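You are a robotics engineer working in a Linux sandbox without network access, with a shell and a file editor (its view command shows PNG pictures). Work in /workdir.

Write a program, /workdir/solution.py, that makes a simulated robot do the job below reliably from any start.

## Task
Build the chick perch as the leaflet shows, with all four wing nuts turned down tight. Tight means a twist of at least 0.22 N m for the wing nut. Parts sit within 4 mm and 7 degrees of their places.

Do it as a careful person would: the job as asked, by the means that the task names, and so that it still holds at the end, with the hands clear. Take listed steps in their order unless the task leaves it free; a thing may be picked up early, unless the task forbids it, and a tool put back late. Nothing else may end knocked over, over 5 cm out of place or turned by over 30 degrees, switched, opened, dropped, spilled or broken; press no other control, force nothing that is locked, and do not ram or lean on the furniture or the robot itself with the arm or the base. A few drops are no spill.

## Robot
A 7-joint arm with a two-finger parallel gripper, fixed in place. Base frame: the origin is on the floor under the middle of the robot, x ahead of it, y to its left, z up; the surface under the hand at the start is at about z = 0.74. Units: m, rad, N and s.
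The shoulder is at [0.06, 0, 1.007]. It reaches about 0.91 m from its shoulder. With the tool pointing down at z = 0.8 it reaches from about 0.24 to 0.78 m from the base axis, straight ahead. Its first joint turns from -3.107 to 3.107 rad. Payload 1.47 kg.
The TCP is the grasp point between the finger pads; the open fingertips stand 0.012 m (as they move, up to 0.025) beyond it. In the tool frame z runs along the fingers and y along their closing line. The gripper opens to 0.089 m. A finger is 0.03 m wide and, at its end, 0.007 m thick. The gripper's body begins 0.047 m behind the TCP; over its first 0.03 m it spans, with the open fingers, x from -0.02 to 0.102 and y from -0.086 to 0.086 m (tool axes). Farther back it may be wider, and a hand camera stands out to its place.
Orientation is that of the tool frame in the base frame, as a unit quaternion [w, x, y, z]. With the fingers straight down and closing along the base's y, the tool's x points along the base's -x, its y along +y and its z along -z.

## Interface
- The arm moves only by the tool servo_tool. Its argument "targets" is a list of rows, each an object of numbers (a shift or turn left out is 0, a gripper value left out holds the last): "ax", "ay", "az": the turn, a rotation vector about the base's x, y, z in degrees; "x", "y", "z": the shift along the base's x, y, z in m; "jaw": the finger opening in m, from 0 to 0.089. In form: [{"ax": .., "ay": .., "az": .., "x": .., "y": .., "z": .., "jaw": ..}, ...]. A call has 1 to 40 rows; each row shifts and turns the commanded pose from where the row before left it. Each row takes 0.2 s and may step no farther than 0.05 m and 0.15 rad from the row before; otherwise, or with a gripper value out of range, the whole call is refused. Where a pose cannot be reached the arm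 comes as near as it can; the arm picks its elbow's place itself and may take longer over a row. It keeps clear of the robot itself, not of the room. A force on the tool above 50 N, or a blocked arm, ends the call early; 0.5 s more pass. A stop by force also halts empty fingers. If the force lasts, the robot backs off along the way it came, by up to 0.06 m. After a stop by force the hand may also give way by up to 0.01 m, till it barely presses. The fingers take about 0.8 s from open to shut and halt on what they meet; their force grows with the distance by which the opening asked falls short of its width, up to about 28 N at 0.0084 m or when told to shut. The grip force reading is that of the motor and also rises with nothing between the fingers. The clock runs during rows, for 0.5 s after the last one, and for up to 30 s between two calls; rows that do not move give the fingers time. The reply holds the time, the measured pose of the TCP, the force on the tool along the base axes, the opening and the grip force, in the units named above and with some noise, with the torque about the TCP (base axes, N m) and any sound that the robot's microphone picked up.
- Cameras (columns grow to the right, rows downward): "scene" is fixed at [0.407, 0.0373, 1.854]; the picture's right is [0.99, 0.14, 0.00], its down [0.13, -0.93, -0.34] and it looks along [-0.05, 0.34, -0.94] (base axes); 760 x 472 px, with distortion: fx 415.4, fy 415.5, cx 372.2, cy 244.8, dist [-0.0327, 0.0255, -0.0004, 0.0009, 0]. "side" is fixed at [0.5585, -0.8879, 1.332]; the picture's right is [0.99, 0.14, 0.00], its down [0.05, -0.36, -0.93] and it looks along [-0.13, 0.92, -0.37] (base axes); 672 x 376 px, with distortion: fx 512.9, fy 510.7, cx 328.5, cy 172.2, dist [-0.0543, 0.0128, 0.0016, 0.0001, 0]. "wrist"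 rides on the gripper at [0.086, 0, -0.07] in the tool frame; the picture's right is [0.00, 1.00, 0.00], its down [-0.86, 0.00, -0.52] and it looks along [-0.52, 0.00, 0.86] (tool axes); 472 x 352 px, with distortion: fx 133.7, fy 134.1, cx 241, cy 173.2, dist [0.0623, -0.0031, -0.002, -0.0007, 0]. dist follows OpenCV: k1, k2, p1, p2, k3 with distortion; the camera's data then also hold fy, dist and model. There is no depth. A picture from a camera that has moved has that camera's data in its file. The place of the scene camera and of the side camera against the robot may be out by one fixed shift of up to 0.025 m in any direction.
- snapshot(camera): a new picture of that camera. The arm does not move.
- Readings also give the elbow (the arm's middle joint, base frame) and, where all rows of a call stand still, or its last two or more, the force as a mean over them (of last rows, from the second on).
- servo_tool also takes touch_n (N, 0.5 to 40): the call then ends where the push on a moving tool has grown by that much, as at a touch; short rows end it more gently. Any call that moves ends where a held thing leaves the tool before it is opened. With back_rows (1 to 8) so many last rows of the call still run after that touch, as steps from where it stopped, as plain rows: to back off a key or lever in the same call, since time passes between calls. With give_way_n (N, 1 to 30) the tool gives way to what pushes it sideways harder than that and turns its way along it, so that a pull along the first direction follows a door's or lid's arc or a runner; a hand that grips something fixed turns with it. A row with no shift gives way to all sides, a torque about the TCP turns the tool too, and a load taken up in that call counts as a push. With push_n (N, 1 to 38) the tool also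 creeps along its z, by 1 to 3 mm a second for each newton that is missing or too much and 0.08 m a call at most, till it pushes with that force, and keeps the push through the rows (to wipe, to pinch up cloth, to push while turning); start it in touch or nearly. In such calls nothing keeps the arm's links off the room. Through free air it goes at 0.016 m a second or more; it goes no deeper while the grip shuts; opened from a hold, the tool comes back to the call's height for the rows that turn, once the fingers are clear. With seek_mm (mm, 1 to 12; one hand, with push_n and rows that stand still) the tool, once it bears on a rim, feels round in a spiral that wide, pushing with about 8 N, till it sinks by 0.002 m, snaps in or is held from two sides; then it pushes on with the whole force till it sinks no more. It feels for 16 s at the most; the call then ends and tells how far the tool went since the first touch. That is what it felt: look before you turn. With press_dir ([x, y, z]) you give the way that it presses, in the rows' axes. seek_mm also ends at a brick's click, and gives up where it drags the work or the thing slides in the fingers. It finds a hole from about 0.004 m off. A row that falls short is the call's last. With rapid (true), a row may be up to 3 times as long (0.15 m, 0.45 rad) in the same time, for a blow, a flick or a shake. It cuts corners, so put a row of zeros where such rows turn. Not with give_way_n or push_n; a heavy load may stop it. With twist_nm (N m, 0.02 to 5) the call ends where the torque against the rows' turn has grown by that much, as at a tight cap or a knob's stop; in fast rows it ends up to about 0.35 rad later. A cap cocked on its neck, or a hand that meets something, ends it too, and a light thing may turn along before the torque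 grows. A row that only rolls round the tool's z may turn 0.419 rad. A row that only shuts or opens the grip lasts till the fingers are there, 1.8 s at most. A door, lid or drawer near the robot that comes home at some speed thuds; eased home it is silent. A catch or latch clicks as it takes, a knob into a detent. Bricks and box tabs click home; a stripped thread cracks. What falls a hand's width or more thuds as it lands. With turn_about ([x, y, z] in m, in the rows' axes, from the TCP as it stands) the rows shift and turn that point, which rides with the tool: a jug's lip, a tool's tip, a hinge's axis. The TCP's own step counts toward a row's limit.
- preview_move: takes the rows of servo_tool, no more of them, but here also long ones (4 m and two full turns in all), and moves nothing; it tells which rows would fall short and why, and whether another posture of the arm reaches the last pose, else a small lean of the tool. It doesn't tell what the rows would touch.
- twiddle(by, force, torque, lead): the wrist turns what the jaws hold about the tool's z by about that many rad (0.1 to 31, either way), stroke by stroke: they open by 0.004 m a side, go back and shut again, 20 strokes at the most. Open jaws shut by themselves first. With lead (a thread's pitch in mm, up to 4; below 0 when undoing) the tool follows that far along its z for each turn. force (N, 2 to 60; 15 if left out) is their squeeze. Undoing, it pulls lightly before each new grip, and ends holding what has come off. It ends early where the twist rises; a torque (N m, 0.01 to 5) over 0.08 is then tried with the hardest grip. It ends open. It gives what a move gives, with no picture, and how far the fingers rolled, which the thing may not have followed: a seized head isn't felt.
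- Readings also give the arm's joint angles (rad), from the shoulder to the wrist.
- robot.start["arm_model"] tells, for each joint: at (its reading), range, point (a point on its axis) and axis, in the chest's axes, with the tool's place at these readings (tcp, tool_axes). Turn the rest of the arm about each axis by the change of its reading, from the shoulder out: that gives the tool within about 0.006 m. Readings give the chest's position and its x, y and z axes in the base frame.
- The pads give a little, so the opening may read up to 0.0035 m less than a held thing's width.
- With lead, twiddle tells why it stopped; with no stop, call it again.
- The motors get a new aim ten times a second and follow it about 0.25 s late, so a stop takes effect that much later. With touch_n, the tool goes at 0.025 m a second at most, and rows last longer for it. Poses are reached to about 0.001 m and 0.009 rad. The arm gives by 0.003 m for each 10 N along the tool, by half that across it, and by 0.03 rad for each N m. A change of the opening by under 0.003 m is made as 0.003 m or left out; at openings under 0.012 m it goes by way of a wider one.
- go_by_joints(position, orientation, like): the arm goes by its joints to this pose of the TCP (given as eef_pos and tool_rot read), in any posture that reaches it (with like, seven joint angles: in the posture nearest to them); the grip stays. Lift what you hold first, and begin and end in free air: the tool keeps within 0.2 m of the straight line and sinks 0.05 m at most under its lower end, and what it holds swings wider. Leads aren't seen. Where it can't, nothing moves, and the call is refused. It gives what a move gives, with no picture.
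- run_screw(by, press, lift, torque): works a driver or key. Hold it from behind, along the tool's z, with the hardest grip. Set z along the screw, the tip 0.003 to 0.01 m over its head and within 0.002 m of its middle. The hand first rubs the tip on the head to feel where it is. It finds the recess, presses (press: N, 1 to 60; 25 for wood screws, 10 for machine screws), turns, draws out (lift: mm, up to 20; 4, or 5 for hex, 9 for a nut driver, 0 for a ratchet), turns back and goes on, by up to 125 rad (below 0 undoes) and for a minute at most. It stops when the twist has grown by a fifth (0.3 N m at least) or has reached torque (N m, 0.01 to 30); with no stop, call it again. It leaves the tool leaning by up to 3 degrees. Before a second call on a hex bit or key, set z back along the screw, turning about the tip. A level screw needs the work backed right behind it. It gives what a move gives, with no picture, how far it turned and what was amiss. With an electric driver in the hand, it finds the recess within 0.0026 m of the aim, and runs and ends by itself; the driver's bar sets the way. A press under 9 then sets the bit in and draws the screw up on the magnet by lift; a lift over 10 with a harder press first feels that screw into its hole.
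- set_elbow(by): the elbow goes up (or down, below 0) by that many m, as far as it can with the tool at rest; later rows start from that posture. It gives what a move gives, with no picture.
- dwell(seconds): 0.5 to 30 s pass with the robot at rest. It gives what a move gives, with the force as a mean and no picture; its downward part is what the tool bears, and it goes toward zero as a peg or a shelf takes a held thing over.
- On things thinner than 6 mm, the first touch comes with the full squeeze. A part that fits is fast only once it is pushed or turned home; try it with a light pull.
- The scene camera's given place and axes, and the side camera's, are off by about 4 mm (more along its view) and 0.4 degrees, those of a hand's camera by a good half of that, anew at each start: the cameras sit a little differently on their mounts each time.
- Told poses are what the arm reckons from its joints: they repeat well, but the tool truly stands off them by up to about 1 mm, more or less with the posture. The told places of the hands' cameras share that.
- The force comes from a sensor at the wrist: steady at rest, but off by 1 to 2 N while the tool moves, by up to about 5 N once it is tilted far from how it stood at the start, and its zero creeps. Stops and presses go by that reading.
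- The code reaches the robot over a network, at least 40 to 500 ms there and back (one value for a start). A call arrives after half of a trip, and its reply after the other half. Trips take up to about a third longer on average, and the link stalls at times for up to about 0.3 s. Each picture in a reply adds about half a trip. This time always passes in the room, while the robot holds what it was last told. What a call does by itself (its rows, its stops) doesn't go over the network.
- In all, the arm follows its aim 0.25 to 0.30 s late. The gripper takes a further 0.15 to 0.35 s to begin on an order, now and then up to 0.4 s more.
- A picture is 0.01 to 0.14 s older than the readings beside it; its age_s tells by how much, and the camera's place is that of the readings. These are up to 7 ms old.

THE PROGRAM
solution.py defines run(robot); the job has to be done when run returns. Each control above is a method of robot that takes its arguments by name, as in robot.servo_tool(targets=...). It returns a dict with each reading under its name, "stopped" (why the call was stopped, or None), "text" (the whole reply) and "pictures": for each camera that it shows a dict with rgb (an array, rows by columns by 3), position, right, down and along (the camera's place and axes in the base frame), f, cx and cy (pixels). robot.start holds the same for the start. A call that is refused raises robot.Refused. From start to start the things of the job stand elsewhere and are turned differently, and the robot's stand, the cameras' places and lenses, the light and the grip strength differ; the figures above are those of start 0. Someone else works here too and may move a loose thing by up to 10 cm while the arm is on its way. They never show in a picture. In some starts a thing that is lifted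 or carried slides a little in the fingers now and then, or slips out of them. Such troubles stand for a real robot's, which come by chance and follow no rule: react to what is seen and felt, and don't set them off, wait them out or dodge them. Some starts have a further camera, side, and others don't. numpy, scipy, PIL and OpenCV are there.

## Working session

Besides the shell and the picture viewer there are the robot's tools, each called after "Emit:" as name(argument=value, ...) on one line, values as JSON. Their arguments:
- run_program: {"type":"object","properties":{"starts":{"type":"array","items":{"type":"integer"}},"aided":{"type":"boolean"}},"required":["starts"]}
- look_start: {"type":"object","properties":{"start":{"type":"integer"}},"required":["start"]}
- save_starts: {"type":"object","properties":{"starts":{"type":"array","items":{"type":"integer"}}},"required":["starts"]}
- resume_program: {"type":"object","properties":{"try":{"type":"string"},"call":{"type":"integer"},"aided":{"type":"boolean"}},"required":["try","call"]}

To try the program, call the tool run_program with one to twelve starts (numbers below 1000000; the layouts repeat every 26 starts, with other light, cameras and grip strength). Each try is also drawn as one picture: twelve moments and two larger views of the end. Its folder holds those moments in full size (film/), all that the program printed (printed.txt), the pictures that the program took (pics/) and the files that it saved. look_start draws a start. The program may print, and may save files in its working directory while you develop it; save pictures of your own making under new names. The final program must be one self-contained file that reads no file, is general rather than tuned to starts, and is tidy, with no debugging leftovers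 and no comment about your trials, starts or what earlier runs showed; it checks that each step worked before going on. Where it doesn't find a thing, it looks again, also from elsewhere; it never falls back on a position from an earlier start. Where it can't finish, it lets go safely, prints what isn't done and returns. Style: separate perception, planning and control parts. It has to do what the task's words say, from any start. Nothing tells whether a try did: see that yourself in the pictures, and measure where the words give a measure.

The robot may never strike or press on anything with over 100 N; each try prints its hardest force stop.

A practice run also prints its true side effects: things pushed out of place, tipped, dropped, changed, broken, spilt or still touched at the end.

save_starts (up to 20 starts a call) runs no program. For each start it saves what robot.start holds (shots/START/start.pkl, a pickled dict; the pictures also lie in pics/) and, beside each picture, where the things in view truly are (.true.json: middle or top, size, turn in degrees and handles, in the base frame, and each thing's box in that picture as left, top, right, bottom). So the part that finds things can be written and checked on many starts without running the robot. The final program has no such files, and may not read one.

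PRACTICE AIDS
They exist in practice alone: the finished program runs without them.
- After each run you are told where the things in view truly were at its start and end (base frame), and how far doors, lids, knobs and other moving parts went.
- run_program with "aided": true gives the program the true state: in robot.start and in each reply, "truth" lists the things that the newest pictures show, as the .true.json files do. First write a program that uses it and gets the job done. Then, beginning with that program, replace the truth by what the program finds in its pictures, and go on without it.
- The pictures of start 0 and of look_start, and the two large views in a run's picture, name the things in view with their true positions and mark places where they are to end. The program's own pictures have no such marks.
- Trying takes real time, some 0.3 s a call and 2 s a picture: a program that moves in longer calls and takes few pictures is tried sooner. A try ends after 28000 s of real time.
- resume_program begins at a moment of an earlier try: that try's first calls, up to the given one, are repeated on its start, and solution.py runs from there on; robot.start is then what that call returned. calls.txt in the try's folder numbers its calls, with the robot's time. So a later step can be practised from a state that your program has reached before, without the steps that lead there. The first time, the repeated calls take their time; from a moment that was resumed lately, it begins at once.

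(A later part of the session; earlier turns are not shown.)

```bash
cd /workdir/dev; cat src/h_steps.py src/d_scene.py
```

```text
ATTEMPTS = 8
TIGHT_TWIST = 0.4                                       # N m; well over what the task calls tight
CLEAR_OF_WINGS, ROUND_THE_HUB = 0.048, 0.021            # openings of the fingers about a wing nut
WING_LAG = 33 * DEG                                     # how far pads round the hub turn before they meet the wings
FIRST_ROLL, THREADING = 150 * DEG, 230 * DEG            # the wrist's roll when a nut meets its bolt, and its first turn
STUB_TWISTS = sorted(np.arange(-5, 7) * 7.5, key=abs)   # to try for a square stub that may face any way


class Builder(Worker):
    """Carries out the leaflet's steps. A seat is the pose of a part that is built in, and its mouth is how much
    higher the part is when it just clears what it goes onto."""

    # ---------------------------------------------------------------- what all steps share

    def build_in(self, shape, owner, seat, twists, mouth, insert, early=0.0):
        """Fetches a part and has insert bring it to its seat on the owner; the hand goes no lower than early over it.

        insert lets go of the part and tells whether it was felt to go home.
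        """
        seats = spun(shift(z=early) @ seat, twists)
        if not self.held:
            self.fetch(shape, [owner.pose @ seat for seat in seats])
        thing = self.held
        chosen = seating(self.grip, self.width, [owner.pose @ seat for seat in seats], self.obstacles())
        if chosen is None:
            raise Setback(f"the {shape.name} cannot be brought to its place")
        seat = shift(z=-early) @ inv(owner.pose) @ chosen
        try:
            self.present(owner, seat, mouth)
            felt = insert(owner.pose @ seat)
        except Slip:
            if norm((thing.place - place_of(owner.pose @ seat))[:2]) > 0.02:
                raise
            felt = False
        self.confirm(thing, owner.pose @ seat, mouth, felt)
        return thing

    def present(self, owner, seat, mouth):
        """Holds the part just over its mouth, and measures both on the way there."""
        arm, scene = self.arm, self.scene
        views = []
        for rise, back in ((0.035, 0.05), (0.007, 0.0)):
            tool = shift(z=mouth + rise) @ owner.pose @ seat @ inv(self.grip)
            self.go(clear_above(shift(*-back * tool[:2, 0]) @ tool, self.outline(), self.obstacles()) if back else tool)
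            views.append(arm.look())
            self.sight_held(views[-1])
            self.sight_base(views, apply(owner.pose, place_of(seat)))
            if owner is not scene.base:
                owner.pose = fit(owner.shape, owner.pose, views, scene.known(owner), (0.002, 0.001, 0.0003, 0, 0, 0.005),
                                 (3, 2, 1.5), pivot=owner.pose @ shift(*place_of(seat))).pose

    def work_in(self, seat, touch, near=0.004, pace=0.002, twists=(0,), watch=False):
        """Lowers the held part to its seat, and feels round for the way on wherever it is held up.

        With watch, it looks after each touch whether that has turned the part in the fingers.
        """
        arm = self.arm
        aim, least, lift = seat, np.inf, 0.0
        while True:
            floor = (seat @ inv(self.grip))[2, 3]
            self.hover(aim, lift=lift)
            arm.lower_to(floor - 0.003, touch, pace)
            if near < arm.height - floor < least - 0.004:
                arm.lower_to(floor - 0.003, touch + 2, pace / 2)
            self.check_hold()
            left = arm.height - floor
            if left <= near:
                return
            if left < least - 0.004:
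                least, aims = left, probes(aim, twists)
            aim, lift = next(aims, None), 0.003
            if aim is None:
                raise Setback(f"the {self.held.shape.name} does not go in")
            if watch:
                self.sight_held(arm.look())

    def confirm(self, thing, seat, mouth, felt):
        """Looks whether a part that is out of the hand sits at its seat, and if so counts it as built in."""
        scene, name = self.scene, thing.shape.name
        views = [self.arm.look()]
        pose, score = scene.over_seat(thing, seat, 0.0, views)
        if not (felt and score > 0.5 and norm(place_of(pose) - place_of(seat)) < 0.003):
            thing.pose = shift(z=mouth) @ seat
            aside = place_of(seat) - apply(scene.base.pose, [-0.02, 0, place_of(seat)[2] - TABLE])
            views.append(self.look_from(apply(seat, thing.shape.middle) + 0.08 * aside / norm(aside) + 0.14 * UP))
            pose, score = scene.over_seat(thing, seat, mouth, views)
        thing.pose, thing.loose, thing.lost = pose, True, False
        if score < (0.25 if felt else 0.4):
            thing.lose()
            raise Setback(f"the {name} is not at its place")
        if norm(place_of(pose) - place_of(seat)) > 0.004:
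            thing.astray = True
            raise Setback(f"the {name} has not gone home")
        thing.pose, thing.loose = shift(z=seat[2, 3] - pose[2, 3]) @ pose, False

    # ---------------------------------------------------------------- ways to put a part in; each lets go of it

    def slide_on(self, seat, touch, early=0.0, near=0.004):
        twists = STUB_TWISTS if self.held.shape is CUP and self.held.astray else (0,)
        self.work_in(shift(z=early) @ seat, touch, near, twists=twists)
        self.let_go()
        return True

    def push_peg(self, seat, side):
        """Works the peg into the rail and on into the runner, and pushes it home with the fingertips."""
        arm = self.arm
        self.work_in(shift(z=PEG_HEAD - 0.011) @ seat, 2.5, pace=0.0008, watch=True)
        runner_hole = apply(self.scene.base.pose, [NOTCH_X, side * HOLE_Y, 0])
        self.work_in(standing(*runner_hole[:2], yaw_of(seat), seat[2, 3] + 0.009), 5, 0.005)
        self.let_go()
        press = hand_down(np.r_[runner_hole[:2], seat[2, 3] + PEG.height + fingertip(0.0)], yaw_of(arm.tool))
        arm.send([0.0, *pieces(step_between(arm.aim, shift(z=0.02) @ press), 0.01)])
        for push in (14, 24):
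            arm.lower_to(press[2, 3] - 0.006, push)
            if (proud := arm.height - press[2, 3]) < 0.003:
                break
        arm.send([*pieces(np.r_[0.02 * UP, 0, 0, 0], 0.01), 0.04])
        return abs(proud) < 0.003

    def hang_on_bolts(self, seat):
        """Lowers a rail, tipped a little, so that first one hole and then the other is felt onto its bolt."""
        arm = self.arm
        first = np.array([HOLE_Y * np.sign(self.grip[0, 0]), 0, 0])     # the hole on the camera's side
        pitch = turn(y=1.5 * DEG * np.sign(first[0]))
        aim, point, steps = seat @ pitch, first, iter(spiral(3))
        middle, floor, lift = aim, (seat @ inv(self.grip))[2, 3], 0.0
        unloaded = arm.torque
        while True:
            self.hover(aim, point, lift)
            arm.lower_to(floor + 0.01, 3)
            self.check_hold()
            if arm.height < floor + 0.013:
                return self.slide_on(aim @ inv(pitch), 5)
            if point is first:
                arm.send([np.r_[-GRID * UP, 0, 0, 0], STILL, STILL])
                if (arm.torque - unloaded) @ np.cross(seat[:3, :3] @ first, UP) < 0:
                    middle, point, steps = aim, -first, iter(spiral(3))
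            step, lift = next(steps, None), 0.003
            if step is None:
                raise Setback("the rail does not go over the bolts")
            along, across = (seat[:2, :2].T @ step) * GRID
            if point is first:
                aim = shift(*step * GRID) @ middle
            else:
                aim = middle @ shift(along) @ shift(*first) @ turn(z=-across / (2 * first[0])) @ shift(*-first)

    def thread_on(self, seat):
        """Turns the held nut onto its bolt until a light pull no longer lifts it."""
        arm = self.arm
        floor = (seat @ inv(self.grip))[2, 3]
        for step in [np.zeros(2), *spiral(1)]:
            self.hover(shift(*step * 1.5 * GRID) @ seat)
            arm.lower_to(floor - 0.006, 3)
            self.check_hold()
            arm.send(arm.rolling(-THREADING), push_n=4)
            height, gap = arm.height, arm.gap
            arm.feel(0.007 * UP, 7, 0.001)
            if arm.height < height + 0.0025 or arm.gap < gap - 0.0008:
                self.held = None
                arm.send([CLEAR_OF_WINGS])
                return True
            arm.send([np.r_[0.003 * UP, 0, 0, 0], *arm.rolling(THREADING)])
        raise Setback("the wing nut does not take the thread")

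    def run_down(self, foot):
        """Turns a started nut down to its foot's place and then tight; False if the twist never rises.

        On the way down the pads stand loose round the hub and only push the wings along.
        """
        arm = self.arm
        goal = hand_down(foot + (0.003 + fingertip(0.016)) * UP, azimuth(foot) + FIRST_ROLL - THREADING)
        self.open_to(CLEAR_OF_WINGS)
        if norm(step_between(arm.tool, goal)) > 0.05:
            self.go(shift(z=0.025) @ goal)
            arm.feel_to(goal, 6)
        arm.settle(goal)
        lag, tight = 0.0, False
        for _ in range(16):
            roll = to_polar(arm.aim)[3]
            back = lag + np.pi * (roll + lag + np.pi < ROLL_LIMIT)
            stroke, lag = FIRST_ROLL - THREADING - WING_LAG - roll - back, WING_LAG
            if not arm.send([CLEAR_OF_WINGS, *arm.rolling(back), STILL, ROUND_THE_HUB, *arm.rolling(stroke)],
                            twist_nm=0.15):
                arm.send([CLEAR_OF_WINGS, *arm.rolling(WING_LAG), STILL, 0.0])
                lag, tight = 0.0, not arm.send(arm.rolling(-60 * DEG, 2 * DEG), twist_nm=TIGHT_TWIST)
                if tight:
                    break
        arm.send([CLEAR_OF_WINGS])
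        arm.feel(0.03 * UP, 5, 0.005)
        return tight

    # ---------------------------------------------------------------- the leaflet's steps

    def lay_pale_rail(self):
        self.build_in(PALE_RAIL, self.scene.base, standing(NOTCH_X, 0, 90 * DEG, NOTCH_Z), ALONG, RUNNER_Z - NOTCH_Z,
                      partial(self.slide_on, touch=3))

    def set_peg(self, side):
        rail = self.scene.built_at(PALE_RAIL, NOTCH_X, 0)
        hole = side * HOLE_Y * np.sign(rail.pose[:3, 0] @ self.scene.base.pose[:3, 1])
        self.build_in(PEG, rail, shift(hole, 0, RAIL_Z - PEG_HEAD), ALL_ROUND, PEG_HEAD,
                      partial(self.push_peg, side=side), early=0.007)

    def set_spacer(self, x, side, level):
        foot = RUNNER_Z + level * SPACER_Z
        mouth = BOLT_TOP[x] - foot
        early = max(0.0, mouth - 0.088)                 # a long bolt would meet the gripper's body
        self.build_in(SPACER, self.scene.base, shift(x, side * HOLE_Y, foot), ALL_ROUND, mouth,
                      partial(self.slide_on, touch=3, early=early, near=0.006), early)

    def hang_rail(self, x, level):
        foot = RUNNER_Z + level * SPACER_Z
        self.build_in(STAINED_RAIL, self.scene.base, standing(x, 0, 90 * DEG, foot), ALONG, BOLT_TOP[x] - foot + 0.002,
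                      self.hang_on_bolts)

    def screw_nut(self, x, side, level):
        base, bolt = self.scene.base, shift(x, side * HOLE_Y, BOLT_TOP[x])
        nut = self.scene.built_at(NUT, x, side * HOLE_Y)
        if nut is None:
            self.fetch(NUT, spun(base.pose @ bolt, ALL_ROUND))
            twist = azimuth(place_of(base.pose @ bolt)) + FIRST_ROLL - yaw_of(base.pose @ inv(self.grip))
            nut = self.build_in(NUT, base, bolt, (twist / DEG,), 0.0, self.thread_on)
        foot = apply(base.pose, [x, side * HOLE_Y, RUNNER_Z + level * SPACER_Z + RAIL_Z])
        tight = self.run_down(foot)
        self.confirm(nut, shift(*foot), 0.007, tight)
        if not tight:
            raise Setback("the wing nut does not come tight")

    def plug(self, shape, x, twists):
        rail = self.scene.built_at(STAINED_RAIL, x, 0)
        seat = standing(*rail.place[:2], yaw_of(self.scene.base.pose), rail.place[2] + RAIL_Z - STUB)
        self.build_in(shape, rail, inv(rail.pose) @ seat, twists, STUB, partial(self.slide_on, touch=4))

    def steps(self):
        """The leaflet's steps in their order, as what each does and how."""
        sides = ((-1, "right"), (1, "left"))
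        rows = ((FRONT_X, 1, "front"), (REAR_X, 2, "rear"))
        yield "find the kit", self.survey
        yield "lay the pale rail in the notches", self.lay_pale_rail
        for side, hand in sides:
            yield f"set the {hand} peg", partial(self.set_peg, side)
        for (x, level, name), (side, hand) in product(
                ((REAR_X, 0, "first rear"), (FRONT_X, 0, "front"), (REAR_X, 1, "second rear")), sides):
            yield f"put the {name} {hand} spacer on its bolt", partial(self.set_spacer, x, side, level)
        for x, level, name in rows:
            yield f"put the {name} stained rail on its bolts", partial(self.hang_rail, x, level)
        for (x, level, name), (side, hand) in product(rows, sides):
            yield f"turn the {name} {hand} wing nut down tight", partial(self.screw_nut, x, side, level)
        yield "put the cup in the front rail", partial(self.plug, CUP, FRONT_X, (0, 90, 180, 270))
        yield "put the mirror in the rear rail", partial(self.plug, MIRROR, REAR_X, (-90,))

    def attempt(self, step):
        """Tries a step several times; gives what last went wrong, or None once it has worked."""
        for _ in range(ATTEMPTS):
            try:
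                return step()
            except Setback as setback:
                trouble = setback
                self.recover(setback)
        return trouble


def run(robot):
    builder = Builder(robot)
    steps = list(builder.steps())
    for index, (_, step) in enumerate(steps):
        if trouble := builder.attempt(step):
            print(f"Stopped: {trouble}. Not done: " + "; ".join(name for name, _ in steps[index:]) + ".")
            break
    else:
        print("The chick perch is built.")
    with suppress(Setback):
        builder.withdraw()


LEAST_SCORE = {BASE: 0.55, LEAFLET: 0.3, PALE_RAIL: 0.6, STAINED_RAIL: 0.4, SPACER: 0.45, PEG: 0.35, NUT: 0.12,
               CUP: 0.4, MIRROR: 0.5}
CLOSE_SCORE = 0.3                       # the least for a part that stands upright and is seen from close by
KIT = {PALE_RAIL: 1, STAINED_RAIL: 2, MIRROR: 1, CUP: 1, SPACER: 6, PEG: 2, NUT: 4}


def cell_for(shape):
    """A map's cell that suits the size of a shape's features."""
    return {BASE: 0.005, LEAFLET: 0.007, PALE_RAIL: 0.003, STAINED_RAIL: 0.003, NUT: 0.0015}.get(shape, 0.002)


def feet_of(shape):
    """The heights at which a loose part may stand: on the table and, for some, in the holder."""
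    return (TABLE, TABLE + SOCKET_Z) if shape in (CUP, MIRROR) else (TABLE,)


def is_upright(shape, pose):
    return lean_of(pose) * max(shape.radius, shape.height) < 0.002


def plainest(shape, pose):
    """Of the poses in which a thing looks the same, the one that is simplest to plan with."""
    pose = pose @ shift(*shape.middle)
    (x, y, z), away = place_of(pose), away_at(place_of(pose))
    if shape in (SPACER, *RAILS) and pose[:3, 2] @ (UP - 0.2 * away) < 0:
        pose = pose @ turn(x=np.pi)
    if is_upright(shape, pose):
        pose = standing(x, y, yaw_of(pose), z)
    elif shape.period == 0:
        level = np.cross(UP, pose[:3, 2] - 0.001 * away)
        pose = standing(x, y, np.arctan2(level[1], level[0]), z) @ turn(x=lean_of(pose))
    return pose @ shift(*-shape.middle)


def refitted(shape, pose, views, things, spread, **options):
    """A fit, after which a rail that lies flat is put right along itself."""
    pose, score = fit(shape, pose, views, things, spread, **options)
    return Sighting(slid(pose, views) if shape in RAILS and lean_of(pose) < 0.5 else pose, score)


def refined(shape, pose, views, things):
    """A sighting of a thing at rest, fitted to the views from a first guess."""
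    twist = min(0.15, 0.004 / shape.radius)
    if is_upright(shape, pose):
        return refitted(shape, pose, views, things, (0.004, 0.004, 0.0005, 0, 0, twist * (shape.period > 0)))
    return refitted(shape, pose, views, things, (0.003, 0.003, 0.0007, 0.03, 0.03, twist),
                    pivot=shift(*apply(pose, shape.middle)))


def refined_in_hand(shape, pose, view, things):
    """The pose of a held thing, which may have slid in the pads or, if it is long, swung in them."""
    pads = view.tool @ shift(z=fingertip(view.gap) - 0.008)
    pads[:3, 2] = way_out(view.tool)
    pads[:3, 0] = np.cross(pads[:3, 1], pads[:3, 2])
    spread = {**dict.fromkeys(RAILS, (0.001, 0.0004, 0.003, 0.005, 0.03, 0.005)),
              PEG: (0.0005, 0.0002, 0.003, 0.04, 0.04, 0),
              MIRROR: (0.0005, 0.0002, 0.003, 0, 0.03, 0)}.get(shape, (0.0005, 0.0002, 0.003, 0, 0, 0))
    return refitted(shape, pose, [view], things, spread, reaches=(5, 3, 2, 1.5), pivot=pads).pose


class Scene:
    """What is known of the table and the things on it."""

    def __init__(self):
        self.things = [Thing(ROBOT_FOOT, standing(*SHOULDER[:2]))]
        self.table = None
        self.base = None

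    @classmethod
    def from_overview(cls, views):
        """The table, the base and the leaflet, as far as views from high above show them."""
        scene = cls()
        scene.trace_table(views)
        for shape in (BASE, LEAFLET):
            for pose, _ in scene.sightings(shape, views, scene.middle, 0.7, scene.things):
                scene.add(shape, pose)
        scene.base = next((thing for thing in scene.things if thing.shape is BASE), None)
        if scene.base:
            scene.fit_base(scene.base.pose, views)
        return scene

    @property
    def complete(self):
        return {BASE, LEAFLET} <= {thing.shape for thing in self.things}

    @property
    def built(self):
        return [thing for thing in self.things if thing.shape in KIT and not thing.loose]

    def add(self, shape, pose, loose=False):
        self.things.append(Thing(shape, pose, loose))
        return self.things[-1]

    def without(self, *left_out):
        return [thing for thing in self.things if thing not in left_out]

    def known(self, *left_out):
        return [thing for thing in self.without(*left_out) if not thing.lost]

    def loose(self, shape):
        return [thing for thing in self.things if thing.loose and thing.shape is shape]

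    def within_table(self, points):
        """How far points lie inside the table's outline."""
        frame, half = self.table
        return (half - abs(apply(inv(frame), points)[..., :2])).min(-1)

    @property
    def middle(self):
        return place_of(self.table[0])

    def trace_table(self, views):
        """The table is the least rectangle round the largest stretch of cloth, taken across what lies on it."""
        steps = np.arange(-1.1, 1.1, 0.008)
        cloth = ndimage.binary_opening(from_above(views, "cloth", TABLE, steps, steps)[0] > 0.5, iterations=2)
        labels, _ = ndimage.label(ndimage.binary_dilation(cloth, iterations=8))
        rows, columns = np.nonzero(cloth & (labels == np.argmax(np.bincount(labels.ravel(), cloth.ravel()))))
        points = np.stack([steps[columns], steps[rows]], 1)
        boxes = {yaw: np.percentile(points @ turn(z=yaw)[:2, :2], [0.4, 99.6], axis=0) for yaw in np.arange(90) * DEG}
        yaw = min(boxes, key=lambda yaw: np.ptp(boxes[yaw], axis=0).prod())
        self.table = turn(z=yaw) @ standing(*boxes[yaw].mean(0)), np.ptp(boxes[yaw], axis=0) / 2

    def move_base(self, pose):
        """Puts the base, with all that is built onto it, at a new pose."""
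        motion = pose @ inv(self.base.pose)
        for thing in [self.base, *self.built]:
            thing.pose = motion @ thing.pose

    def fit_base(self, guess, views):
        pose, score = fit(BASE, guess, views, [], (0.01, 0.01, 0, 0, 0, 0.05), (5, 4, 3, 2))
        if score > LEAST_MATCH:
            self.move_base(pose)

    def find_base(self, views):
        """Finds the base anew after it has been moved."""
        self.fit_base(spot(BASE, views, self.base.place, 0.15, cell=cell_for(BASE))[0].pose, views)

    def sightings(self, shape, views, middle, span, apart_from, foot=TABLE, most=1):
        """Poses of an upright shape that none of the given things accounts for, the likeliest first."""
        found, taken = [], list(apart_from)
        rough = (LEAFLET, ROBOT_FOOT) if shape is NUT else (LEAFLET, ROBOT_FOOT, HOLDER)
        covers = [thing for thing in taken if thing.shape not in rough]
        for pose, score in spot(shape, views, middle, span, covers, foot, cell_for(shape), most=60):
            core = apply(pose, [0, 0, 0.8 * shape.height])
            on_table = self.within_table(apply(pose, shape.core)).min() > -0.03
            if score > LEAST_SCORE[shape] and on_table and distances(core[None], taken)[0] > 0.002:
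                pose, match = refined(shape, pose, views, apart_from) if shape in KIT else (pose, 1)
                if match > LEAST_MATCH:
                    found.append(Sighting(pose, score * match))
                    taken.append(Thing(shape, pose))
            if len(found) > most + 2:
                break
        return sorted(found, key=lambda sighting: -sighting.score)[:most]

    def take_stock(self, views):
        """Finds the parts of the kit; those that do not show count as lost."""
        for shape, count in KIT.items():
            middle, span = self.middle, 0.7
            if shape is CUP and self.loose(MIRROR):
                middle, span = self.loose(MIRROR)[0].place, 0.1
            for pose, _ in self.sightings(shape, views, middle, span, self.things, feet_of(shape)[-1], count):
                self.add(shape, pose, loose=True)
            if shape is CUP and self.loose(CUP) and self.loose(MIRROR):
                self.add_holder(self.loose(CUP)[0], self.loose(MIRROR)[0], views)
        for shape, count in KIT.items():
            for _ in range(count - len(self.loose(shape))):
                self.add(shape, standing(*self.middle[:2], z=TABLE - shape.height), loose=True).lose()

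    def check(self, thing, view):
        """Brings a loose thing's pose up to date from a close view; if it is not there, it is lost."""
        shape, others = thing.shape, self.known(thing)
        if is_upright(shape, thing.pose):
            for pose, score in self.sightings(shape, [view], thing.place, 0.02, others, thing.place[2]):
                if score > CLOSE_SCORE:
                    twist = yaw_of(pose) - yaw_of(thing.pose)
                    twist = (twist + shape.period / 2) % shape.period - shape.period / 2 if shape.period else 0.0
                    thing.pose = shift(*place_of(pose) - thing.place) @ thing.pose @ turn(z=twist)
                    return
        if thing.astray:
            thing.pose = refined(shape, thing.pose, [view], others).pose
        if not (thing.astray and shows(thing, view, others)):
            thing.lose()

    def gone_from(self, view):
        """The loose things near the camera at whose places a view shows nothing but the cloth."""
        gone = []
        for thing in self.known():
            if thing.loose and norm((thing.place - place_of(view.camera))[:2]) < 0.16:
                bare, seen = bare_share(thing, view, self.known(thing))
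                if seen > 0.5 and bare > (0.92 if thing.shape is NUT else 0.7):
                    gone.append(thing)
        return gone

    def search(self, thing, views, point, span=0.22):
        """The best sighting of a lost thing near a point, however it may lie."""
        shape, others = thing.shape, self.known(thing)
        clues = [Clues(view, others, self.within_table) for view in views]
        under_rails = [other for other in others if other.loose or other.shape is not STAINED_RAIL]
        found = [search(shape, clues, things, point, span) for things in (others, under_rails)]
        for foot in feet_of(shape):
            for pose, _ in self.sightings(shape, views, point, span, others, foot):
                score = likeness(shape, pose[None, :3, :3], apply(pose, shape.middle)[None], clues)[0]
                found.append(Sighting(pose, 1.2 * score))
        pose, score = best_of(found)
        return Sighting(plainest(shape, refined(shape, plainest(shape, pose), views, others).pose), score)

    def add_holder(self, cup, mirror, views):
        """The holder lies under the cup and the mirror, and keeps both square to itself."""
        way = cup.place - mirror.place
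        guess = standing(*cup.place[:2], np.arctan2(-way[0], way[1]))
        holder = self.add(HOLDER, fit(HOLDER, guess, views, self.things, (0.001, 0.001, 0, 0, 0, 0.03)).pose)
        for thing in (cup, mirror):
            thing.pose = standing(*thing.place[:2], yaw_of(holder.pose), thing.place[2])

    def built_at(self, shape, x, y):
        """The part of a kind that is built in at a place on the base, or None."""
        place = apply(self.base.pose, [x, y, 0])
        return next((thing for thing in self.built if thing.shape is shape and norm((thing.place - place)[:2]) < 0.02), None)

    def over_seat(self, thing, seat, height, views):
        """The best sighting of a part at its seat, or up to some height over it."""
        twists = range(0, 180, 15) if thing.shape is NUT else (0,)
        return best_of(fit(thing.shape, shift(z=rise) @ pose, views, self.known(thing), (0.0015, 0.0015, 0.002, 0, 0, 0.05))
                       for rise, pose in product(np.arange(0, height + 0.003, 0.005), spun(seat, twists)))
```

```bash
cd /workdir/dev; cat harness.py d9.py vw.py ev.sh cl.sh sm.py build.sh ed.py
```

```text
# ---- test harness (not part of the program) ----
import pickle as _pk, time as _time, traceback as _tb
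np.set_printoptions(precision=1, suppress=True, linewidth=200)
_log = open('log.txt', 'w'); _vf = open('views.pkl', 'wb'); _S = dict(n=0, calls=0, truth=[], b=None, clock=0)
_NAMES = {'spacer': 'round spacer', 'peg': 'wooden peg', 'cup': 'treat cup', 'mirror': 'small mirror'}
def L(*a): print(*a, file=_log, flush=True)
def _true(shape, pose):
    c = apply(pose, [0, 0, shape.height / 2]); n = _NAMES.get(shape.name, shape.name)
    ts = [t for t in _S['truth'] if t['name'] == n]
    if not ts: return ''
    t = min(ts, key=lambda t: norm(np.array(t['centre']) - c)); e = (c - t['centre']) * 1e3
    if norm(e) > 60: return 'notruth'
    dy = (yaw_of(pose) / DEG - t['yaw'] + 90) % 180 - 90 if shape.period else 0
    return f"err{e} yaw{dy:.1f} tilt{t['tilt']}"
CHAOS = {'wing nut': (4, 1), 'cup': (1, 1), 'mirror': (1, 1)}
_C = dict(rng=None, seen={}, plan=None)
def _chaos(robot, name, kw):
    b = _S['b']
    if not CHAOS or name != 'servo_tool' or not b or not b.held or len(kw) > 1 or len(kw['targets']) < 9: return None
    if _C['rng'] is None:
        _C['rng'] = np.random.default_rng(int(np.asarray(robot.start['pictures']['wrist']['rgb'], int).sum()))
        _C['plan'] = {k: set(_C['rng'].permutation(n)[:m]) for k, (n, m) in CHAOS.items()}
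    nm = b.held.shape.name; seen = _C['seen'].setdefault(nm, [])
    if b.held in seen or _S.get('in') != 'present': return None
    seen.append(b.held)
    if len(seen) - 1 not in _C['plan'].get(nm, ()): return None
    rows = kw['targets']; k = int(_C['rng'].integers(1, len(rows) - 4))
    L('!! CHAOS', nm, k, len(rows)); print('drop', nm)
    rows = [dict(r) for r in rows[:k + 3]]; rows[k]['jaw'] = min(0.089, b.arm.gap + 0.03)
    robot.servo_tool(targets=rows); r = dict(robot.servo_tool(targets=[{'jaw': 0.0}])); r['stopped'] = 'chaos'; _S['calls'] += 1
    return r
class _Proxy:
    def __init__(s, r): s.r = r; s.start = r.start; s.Refused = r.Refused
    def __getattr__(s, name):
        def call(**kw):
            r = _chaos(s.r, name, kw) or getattr(s.r, name)(**kw); _S['calls'] += 1
            if 'truth' in r and name == 'snapshot': _S['truth'] = r['truth']
            if 'eef_pos' in r:
                _S['clock'] = r['clock']
                rows = kw.get('targets', []); tot = np.array([sum(x.get(k, 0) for x in rows) for k in ('x', 'y', 'z', 'az')]) * [1e3, 1e3, 1e3, 1]
                L('      #%d' % _S['calls'], name[:5], len(rows), tot, [x['jaw'] for x in rows if 'jaw' in x] or '', {k: v for k, v in kw.items() if k != 'targets'} or '',
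                  '->', np.array(r['eef_pos']) * 1e3, 'F', r.get('mean force', r['contact_force']), 'T', r['wrist_torque'], 'g', r['finger_gap'], 'q', np.round(np.array(r['joint angles'])[[0, 1, 2, 4, 6]] / DEG).astype(int),
                  str(r['stopped'] or '')[:60], ' | '.join(l[:90] for l in r['text'].split('\n') if 'sound' in l or 'heard' in l or 'short' in l))
            if name == 'snapshot':
                p = dict(r['pictures']['wrist']); p['rgb'] = cv2.imencode('.png', p['rgb'])[1]; b = _S['b']
                _pk.dump(dict(pic=p, tool=b.arm.tool, gap=b.arm.gap, mount=b.arm.mount, truth=r.get('truth'), call=_S['calls'],
                              things=[(t.shape.name, t.pose, t.loose) for t in b.scene.things], held=b.held and (b.held.shape.name, b.grip)), _vf); _vf.flush()
                L('    view', _S['n'], '#%d' % _S['calls']); _S['n'] += 1
            return r
        return call
_fit = fit
def fit(shape, pose, views, things, spread, *a, **k):
    r = _fit(shape, pose, views, things, spread, *a, **k); piv = k.get('pivot'); piv = pose if piv is None else piv
    d = inv(piv) @ r.pose @ inv(pose) @ piv
    if not _S.get('quiet'): L('    fit', shape.name, len(views), 'score %.2f' % r.score, 'moved', place_of(d) * 1e3, turn_between(np.eye(4), d) / DEG, _true(shape, r.pose))
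    return r
_sightings = Scene.sightings
def _s2(self, shape, *a, **k):
    r = _sightings(self, shape, *a, **k); L('    spot', shape.name, [round(float(x.score), 2) for x in r[:8]]); return r
Scene.sightings = _s2
def _wrap(cls, name):
    f = getattr(cls, name)
    def g(self, *a, **k):
        L('  >', name, *[getattr(x, 'name', None) or getattr(getattr(x, 'shape', None), 'name', '') for x in a], 't=%.0f' % _S['clock'])
        _S['in'] = name
        try: return f(self, *a, **k)
        except Setback as e:
            if not getattr(e, 'told', 0): e.told = 1; L('!! SETBACK', e); print('#%d' % _S['calls'], str(e).replace('the ', '')[:44])
            raise
    setattr(cls, name, g)
for _n in ('take', 'let_go', 'set_down', 'locate', 'hunt', 'drag_out', 'fetch', 'present', 'work_in', 'confirm', 'thread_on', 'run_down', 'recover', 'survey', 'lay_pale_rail', 'set_peg', 'set_spacer', 'hang_rail', 'screw_nut', 'plug'):
    _wrap(Builder, _n)
_transfer = transfer
def transfer(*a, **k):
    g = _transfer(*a, **k)
    if g is not None: L('    grasp cost %.1f open %.0f lean %.0f' % (g.cost, g.opening * 1e3, np.arccos(min(1, -g.tool[2, 2])) / DEG))
    return g
def _quiet(cls, name, tag):
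    f = getattr(cls, name)
    def g(self, thing, *a, **k):
        _S['quiet'] = 1; r = f(self, thing, *a, **k); _S['quiet'] = 0
        L('    ' + tag, thing.shape.name, 'score %.2f' % r.score, 'at', apply(r.pose, thing.shape.middle) * 1e3, 'lean %.0f' % (lean_of(r.pose) / DEG),
          *(['off', (place_of(r.pose) - place_of(a[0])) * 1e3, len(a[2])] if tag == 'SEAT' else []), _true(thing.shape, r.pose))
        return r
    setattr(cls, name, g)
_quiet(Scene, 'over_seat', 'SEAT'); _quiet(Scene, 'search', 'SEARCH')
_gone = Scene.gone_from
def _g2(self, view):
    r = _gone(self, view)
    for t in r: L('!! GONE', t.shape.name, _true(t.shape, t.pose))
    return r
Scene.gone_from = _g2
_binit = Builder.__init__
def _b2(self, robot): _binit(self, robot); _S['b'] = self
Builder.__init__ = _b2
_run = run
def run(robot):
    t0 = _time.process_time()
    try: _run(_Proxy(robot))
    except Exception: L(_tb.format_exc()); print(_tb.format_exc()[-700:])
    print('cpu %.0f s, views %d, calls %d' % (_time.process_time() - t0, _S['n'], _S['calls']))
from vw import *
import time
def state(run,call,name):
    R=recs(run); r=[r for r in R if r['call']>=call][0]; sc=Scene(); sc.trace_table([view(x) for x in R[:6]])
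    sc.things=[Thing(SH[n],p,l) for n,p,l in r['things']]; sc.base=[t for t in sc.things if t.shape is BASE][0]
    return sc,R,r
def show(sc,th):
    t0=time.time(); p=drag(sc,th); B=inv(sc.base.pose)
    print(th.shape.name,apply(B,th.middle).round(3),None if p is None else ('axis',(B[:3,:3]@p[0][:3,2]).round(2),'x',(B[:3,:3]@p[0][:3,0]).round(2),'way',(B[:3,:3]@p[1]).round(3)),'%.0fs'%(time.time()-t0),flush=True)
if __name__=='__main__':
    for run,call in (('027_start161',782),('027_start162',740)):
        sc,R,r=state(run,call,'wing nut'); th=[t for t in sc.loose(NUT) if lean_of(t.pose)>1][0]; show(sc,th)
    for key,name,p,e,things,table in pickle.load(open('found.pkl','rb')):
        if key in '2/5 13/6 13/7 13/9 18/6 18/10'.split():
            sc=Scene(); sc.table=table; sc.things=[Thing(SH[n],q,l) for n,q,l in things]; th=sc.add(SH[name],p,True); sc.base=[t for t in sc.things if t.shape is BASE][0]; show(sc,th)
    print((hand_down((0,0,0),0)@turn(y=.4)@shift(.016,0,-fingertip(0))@np.r_[hand_skin(0.0).T,np.ones((1,len(hand_skin(0.0))))])[2].min(),(hand_down((0,0,0),0)@turn(x=.4)@shift(0,-.0068,-fingertip(0))@np.r_[hand_skin(0.0).T,np.ones((1,len(hand_skin(0.0))))])[2].min())
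from vis import *
import glob,sys
SH={s.name:s for s in (BASE,PALE_RAIL,STAINED_RAIL,SPACER,PEG,NUT,CUP,MIRROR,HOLDER,LEAFLET,ROBOT_FOOT)}
def recs(run):
    f=open(glob.glob(f'/workdir/runs/{run}*/views.pkl')[0],'rb'); out=[]
    while True:
        try: out.append(pickle.load(f))
        except EOFError: return out
def view(r,mount=None):
    p=dict(r['pic']); p['rgb']=cv2.imdecode(p['rgb'],1)
    return View(p,r['tool'],r['gap'],r['mount'] if mount is None else mount)
def edges(shape,pose,v,others=()):
    m=match_edges(shape,pose,v,list(others),2); return None if m is None else m[0]
def full(r,s=2,mark=True):
    v=view(r); im=cv2.resize(np.clip(v.image[:275]*1.25,0,255).astype(np.uint8),None,fx=s,fy=s,interpolation=cv2.INTER_CUBIC)
    if mark:
        th=[(SH[n],p) for n,p,l in r['things'] if n not in('robot','leaflet')]
        for sh,p in th:
            e=edges(sh,p,v,[t for t in th if t[1] is not p])
            if e is not None:
                for u in v.project(e): cv2.circle(im,tuple(((u+.5)*s-.5).round().astype(int)),0,(255,0,255),-1)
    return im
if __name__=='__main__':
    R=recs(sys.argv[1]); n=list(map(int,sys.argv[2:]))
    save('a',grid([full(R[i],2 if len(n)<=2 else 1.5 if len(n)<=6 else 1) for i in n],1 if len(n)==1 else 2 if len(n)<=6 else 3))
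#!/bin/bash
# ev.sh run fromcall tocall : events between calls
awk -v a=$2 -v b=$3 '/^      #/{n=substr($1,2)+0} n>=a&&n<=b&&(/SEARCH|!!|grasp cost|SEAT/||/  > (take|drag_out|set_down|let_go|hunt)/){print n":"$0}' /workdir/runs/$1*/log.txt | sed -E 's/ +/ /g; s/\[ /[/g; s/wing nut/nut/; s/score //; s/stained rail/rail/' | cut -c1-120
#!/bin/bash
# cl.sh run fromcall tocall : all lines between calls
awk -v a=$2 -v b=$3 '/^      #/{n=substr($1,2)+0} n>=a&&n<=b' /workdir/runs/$1*/log.txt | sed -E 's/^ +//; s/servo //; s/stopped in.*/STOP/; s/ q \[.*\]//; s/ +/ /g; s/\[ /[/g; s/\{|\}|'"'"'//g; s/touch_n: /t/; s/, / /g; s/-?0\. /0 /g; s/-?0\.\]/0]/g; s/([0-9]\.[0-9]{4})[0-9]+/\1/g' | cut -c1-150
import sys,re,glob
# per-step calls and probes
for d in sorted(glob.glob(f'/workdir/runs/{sys.argv[1]}*')):
    L=open(d+'/log.txt').read().split('\n'); out=[]; cur=None; n=0
    for l in L:
        m=re.match(r'  > (survey|lay_pale_rail|set_peg|set_spacer|hang_rail|screw_nut|plug)',l)
        if m: cur=[{'survey':'S','lay_pale_rail':'pale','set_peg':'peg','set_spacer':'sp','hang_rail':'rail','screw_nut':'nut','plug':'plug'}[m.group(1)],0,0,'']; out.append(cur)
        if l.startswith('      #') and cur:
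            cur[1]+=1
            if 'touch_n' in l and 'stopped in' in l: cur[2]+=1
        if l.startswith('!!') and cur: cur[3]='!'
    print(d.split('/')[-1],' '.join(f"{a}{c}/{t}{e}" for a,c,t,e in out))
#!/bin/bash
cd /workdir/dev; cat src/[a-z]_*.py > sol.py
if [ "$1" = test ]; then cat sol.py harness.py > ../solution.py; fi
if [ "$1" = final ]; then cp sol.py ../solution.py; fi
python3 -m pyflakes sol.py 2>/dev/null
def sub(f,old,new,n=1):
    p='/workdir/dev/'+(f if f.endswith('.py') else 'src/'+{'a':'a_geometry','b':'b_models','c':'c_perception','d':'d_scene','e':'e_planning','f':'f_control','g':'g_job','h':'h_steps'}[f]+'.py'); s=open(p).read()
    if isinstance(old,tuple):
        i=s.index(old[0]); j=s.index(old[1],i+1) if old[1] else len(s); s=s[:i]+new+s[j:]
    else:
        assert s.count(old)>=1,('missing',old); assert n==0 or s.count(old)==n,('count',s.count(old),old); s=s.replace(old,new)
    open(p,'w').write(s)
```

```bash
cd /workdir/dev; ls; ls ../runs | awk -F_ '{print $1}' | uniq -c | tr '\n' ' '; ls ../shots | tr '\n' ' '; cat t2.py; ./cl.sh 028_start169 110 150
```

```text
build.sh
cal.pkl
cl.sh
core0.py
d1.py
d10.py
d2.py
d3.py
d4.py
d5.py
d6.out
d6.py
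d7.py
d8.py
d9.py
drop_h.py
e1.py
e2.py
e3.py
e4.py
e5.py
ed.py
ev.sh
ev1.py
ev2.py
found.pkl
geo1.py
geo2.py
geo3.py
harness.py
hs.py
lay.py
lg.sh
p1.npy
pl1.py
pl2.py
q1.py
sm.py
sol.py
src
src_bak1
src_bak2
src_bak3
src_bak4
t.py
t1.py
t2.py
t3.py
t4.py
t5.py
t6.py
t7.py
t8.py
t9.py
util.py
vis.py
vw.py
xlib.py
      1 003       1 004       1 005       1 006       1 007       1 008       1 009       1 010       1 011       1 012       1 013       1 014       1 015       1 016       1 017       1 018      10 019       1 020       1 021       1 022       2 023       8 024       5 025       4 026       4 027       6 028 0 1 10 11 12 13 14 15 16 17 18 19 2 20 21 22 23 24 25 3 4 5 6 7 8 9 from vw import *
import lay,time
def surv(key):
    if isinstance(key,int):
        vs,B,tr=survey(key); print([t for t,_,_ in vs][:3],len(vs)) if 0 else 0
        return [View(p,T,0.089,np.eye(4)) for tag,T,p in vs],key
    R=recs(key); n=next((i for i,r in enumerate(R) if any(l for _,_,l in r['things'])),len(R)); return [view(r,np.eye(4)) for r in R[:n]],int(key.split('start')[1])
def run(key):
    V,s=surv(key); t0=time.time(); sc=Scene(); sc.trace_table(V[:6])
    for shape in (BASE,LEAFLET):
        f=sc.sightings(shape,V[:6],sc.middle,.7,sc.things)
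        if f: sc.add(shape,f[0].pose)
    sc.base=sc.things[1]; sc.move_base(fit(BASE,sc.base.pose,V[:6],[],(0.01,0.01,0,0,0,0.05),(5,4,3,2)).pose)
    sc.move_base(fit(BASE,sc.base.pose,V[6:],[],(0.01,0.01,0.001,0,0,0.05),(5,4,3,2,1.5,1.5),calibrate=True).pose)
    m=inv(V[6].told)@V[6].camera
    for v in V: v.camera=v.told@m
    out=[]; o=sc.sightings
    def s2(shape,*a,**k):
        n=KIT[shape]; r=o(shape,*a[:5],n+1)
        out.append('%s %d:%s|%s'%(shape.name[:4],len(r[:n]),'%.2f'%min([x.score for x in r[:n]] or [0]),'%.2f'%r[n].score if len(r)>n else '-')); return r[:n]
    sc.sightings=s2; sc.take_stock(V)
    miss=[t.shape.name for t in lay.things(s)[2:] if min([norm((t.place-u.place)[:2]) for u in sc.loose(t.shape)] or [1])>0.005]
    T=apply(inv(sc.base.pose)@sc.table[0],np.c_[sc.table[1]*[[1,1],[1,-1],[-1,-1],[-1,1]],[0]*4]); lf=inv(sc.base.pose)@sc.things[2].pose; out.append('leaf %s %.0f'%(place_of(lf)[:2].round(2),yaw_of(lf)/DEG) if sc.things[2].shape is LEAFLET else 'NOLEAF')
    print(key,'  '.join(out),'MISS',miss,T.min(0)[:2].round(2),T.max(0)[:2].round(2),'%.0fs'%(time.time()-t0),flush=True)
    return sc,V
if __name__=='__main__':
    for k in sys.argv[1:] or ['023_start20','023_start1','021_start6']+SS: run(int(k) if str(k).isdigit() else k)
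#110 17 [-312.3 -149.6 58.5 -30 ] -> [381.9 -62.6 884.4] F [-0.42 0.42 0.02] T [-0.09 0.0 0.0] g 0.0188 
view 43 #111
fit peg 1 score 0.59 moved [0 0 0.3] [-0.3 -0.3 0 ] err[-0.9 -0.6 0.3] yaw0.0 tilt2
fit base 1 score 0.84 moved [-0.1 -0.1 0 ] [0 0 0] 
fit pale rail 1 score 0.80 moved [0.2 -0.5 -0.2] [0 0 0] err[-0.3 -1.3 0 ] yaw0.0 tilt0
#112 7 [47.7 -13.2 -28.5 0.1] -> [429.5 -76.5 856. ] F [-0.14 0.29 -0.02] T [-0.04 -0.03 0.0] g 0.0188 
view 44 #113
fit peg 1 score 0.71 moved [0 0 0] [-0.2 -0.5 0 ] err[-1.2 -0.6 -0.2] yaw0.0 tilt2
fit base 2 score 0.81 moved [-0.1 0 0.1] [0 0 0] 
fit pale rail 2 score 0.86 moved [-0.2 -0.1 -0.2] [0 0 0] err[-0.4 -1.1 -0.1] yaw-0.0 tilt0
> work_in t=228
#114 2 [-0.3 0.3 0 0 ] -> [429. -75.7 856.2] F [0.0 0.3 0.2] T [-0.05 0.0 -0.01] g 0.0188 
#115 27 [0 0 -21. 0] t2.5 -> [429.4 -76.3 834. ] F [-0.3 0.4 0.4] T [-0.07 -0.04 -0.01] g 0.0188 
> work_in t=235
#116 2 [0.1 0.2 0 0 ] -> [429.5 -76.4 834.1] F [-0.3 0.4 0.5] T [-0.06 -0.04 -0.01] g 0.0188 
#117 2 [0 0.3 0 0 ] -> [428.9 -75.4 834. ] F [0.0 0.3 0.6] T [-0.06 -0.02 -0.01] g 0.0188 
#118 9 [0 0 -16.5 0 ] t5 -> [429.4 -75.6 818. ] F [-0.3 0.4 0.5] T [-0.08 -0.06 -0.01] g 0.0188 
> let_go t=240
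#119 1 [0 0 0 0] [0.0298] -> [429.3 -75.6 818. ] F [-0.31 0.48 0.43] T [-0.08 -0.07 0.0] g 0.03 
#120 7 [0.1 0.3 31.6 0 ] t5 -> [429. -75.7 850.2] F [-0.3 0.4 0.0] T [-0.06 -0.05 -0.01] g 0.03 
#121 2 [0.4 -0.6 1.1 0 ] [0.0] -> [429.2 -75.9 850.8] F [-0.3 0.1 -0.1] T [-0.03 -0.04 -0.01] g 0.0 
#122 14 [0 0 -26. 0] t14 -> [430.1 -76.1 831.4] F [-0.4 0.1 1.3] T [-0.03 -0.01 0.0] g 0.0 STOP
#123 3 [0 0 20 0] [0.04] -> [429.4 -75.9 850.6] F [-0.2 0.4 0.0] T [-0.06 -0.04 -0.01] g 0.04 
> confirm peg t=250
view 45 #124
SEAT peg score 0.78 at [428.7 -76. 779.5] lean 0 off [-0.9 0 0.6] 1 err[-1.3 0 0.5] yaw0.0 tilt0
> set_peg t=250
> fetch peg t=250
grasp cost 1.7 open 34 lean 15
> locate peg t=250
#125 1 [0 0 0 0] [0.089] -> [429.4 -75.9 850.6] F [-0.12 0.34 0.1] T [-0.05 -0.02 0.0] g 0.0888 
#126 14 [153.2 -146.3 -15.7 42. ] -> [583.3 -222.6 835.3] F [-0.23 0.19 -0.04] T [-0.04 -0.04 -0.02] g 0.0888 
view 46 #127
fit peg 1 score 0.67 moved [0.4 0.2 0 ] [0 0 0] err[1.8 -0.8 -2.1] yaw0.0 tilt3
spot peg [0.46]
grasp cost 1.7 open 34 lean 15
> take peg t=257
#128 1 [0 0 0 0] [0.034] -> [583.2 -222.6 835.4] F [-0.26 0.16 0.16] T [-0.04 -0.03 -0.02] g 0.034 
#129 11 [70.2 33.3 -3.8 -26.2] -> [653.1 -189.7 831.9] F [-0.41 0.4 0.24] T [-0.07 -0.08 0.01] g 0.034 
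view 47 #130
fit peg 2 score 0.64 moved [0 0.1 0.1] [0 0 0] err[1.8 -0.7 -2. ] yaw0.0 tilt3
fit peg 1 score 0.63 moved [-0.1 0 0.1] [0 0 0] err[1.8 -0.7 -2. ] yaw0.0 tilt3
#131 2 [0 0.4 0 0 ] -> [652.7 -188.6 831.8] F [-0.2 0.4 0.2] T [-0.08 -0.04 0.02] g 0.034 
#132 9 [0 0 -25.4 0 ] t4 -> [652.9 -188.9 806.7] F [-0.2 0.2 0.3] T [-0.05 -0.04 0.0] g 0.034 
#133 1 [0 0 0 0] [0.0] -> [652.9 -188.9 806.6] F [-0.24 0.21 0.41] T [-0.04 -0.03 0.01] g 0.0188 
#134 5 [0 0 24.8 0 ] t8 -> [653.1 -189.1 831.3] F [-0.3 0.4 0.0] T [-0.06 -0.05 0.02] g 0.0188 
> present pale rail t=271
#135 22 [-260.8 341.1 58.6 30 ] -> [392.2 152.5 890 ] F [-0.82 0.64 0.33] T [-0.08 -0.08 0.02] g 0.0188 
view 48 #136
fit peg 1 score 0.77 moved [0.1 0.1 3.9] [2.5 0.1 0 ] err[1.4 0.1 1.2] yaw0.0 tilt3
fit base 1 score 0.97 moved [-0.1 -0.2 0.6] [0 0 0.1] 
fit pale rail 1 score 0.96 moved [0.1 0 -0.2] [0 0 -0.1] err[-0.5 -1.4 0.3] yaw0.0 tilt0
#137 7 [42. 23.4 -31.5 0 ] -> [434. 175.6 858.4] F [-0.36 0.67 0.28] T [-0.11 -0.08 0.04] g 0.0188 
view 49 #138
fit peg 1 score 0.80 moved [0 0 0.1] [0.5 -0.8 0 ] err[1.1 0.1 0.8] yaw0.0 tilt2
fit base 2 score 0.80 moved [0.2 -0.2 -0.2] [0 0 0] 
fit pale rail 2 score 0.93 moved [-0.2 -0.3 -0.2] [0 0 0] err[-0.6 -1.4 -0.1] yaw-0.0 tilt0
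> work_in t=278
#139 2 [-0.2 -0.2 0 0 ] -> [433.9 175.3 858.6] F [-0.3 0.4 0.1] T [-0.07 -0.04 0.02] g 0.0188 
#140 27 [0 0 -21.5 0 ] t2.5 -> [434.3 175.6 852.4] F [-0.2 0.4 0.9] T [-0.05 -0.05 0.0] g 0.0188 STOP
#141 39 [0 0 -15.2 0 ] t4.5 -> [434.8 175.7 852.3] F [-0.7 0.2 1.2] T [-0.08 -0.06 0.01] g 0.0188 STOP
view 50 #142
fit peg 1 score 0.77 moved [0 0 0.1] [-0.3 0.5 0 ] err[1.3 0 1.7] yaw0.0 tilt2
#143 6 [-1.2 0.1 3. 0 ] -> [433.2 175.4 855.5] F [-0.5 0.58 0.38] T [-0.09 -0.07 0.01] g 0.0188 
#144 2 [0 0 -0.2 0 ] -> [433.2 175.4 855.5] F [-0.5 0.6 0.4] T [-0.1 -0.08 0.02] g 0.0188 
#145 2 [0 0 -0.2 0 ] -> [433.2 175.4 855.5] F [-0.5 0.5 0.4] T [-0.08 -0.09 0.01] g 0.0188 
#146 2 [0.1 -0.4 -0.2 0 ] -> [433.1 175.6 854.4] F [-0.5 0.6 0.4] T [-0.1 -0.09 0.01] g 0.0188 
#147 23 [0 0 -18.3 0 ] t2.5 -> [433.1 175.4 852.4] F [-0.2 0.5 0.5] T [-0.09 -0.04 0.01] g 0.0188 STOP
view 51 #148
fit peg 1 score 0.78 moved [0 0 -0.3] [0 0.3 0 ] err[1.4 -0.4 1.6] yaw0.0 tilt3
#149 6 [1. 1.4 3. 0 ] -> [434. 176.1 855.5] F [-0.48 0.4 0.41] T [-0.07 -0.1 0.01] g 0.0188 
#150 23 [0 0 -18.2 0 ] t2.5 -> [434.2 176.3 852.4] F [-0.1 0.5 0.8] T [-0.07 -0.05 0.01] g 0.0188 STOP
view 52 #151
fit peg 1 score 0.74 moved [0 0 0] [0 0.5 0 ] err[1.5 0.4 1.6] yaw0.0 tilt3
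```

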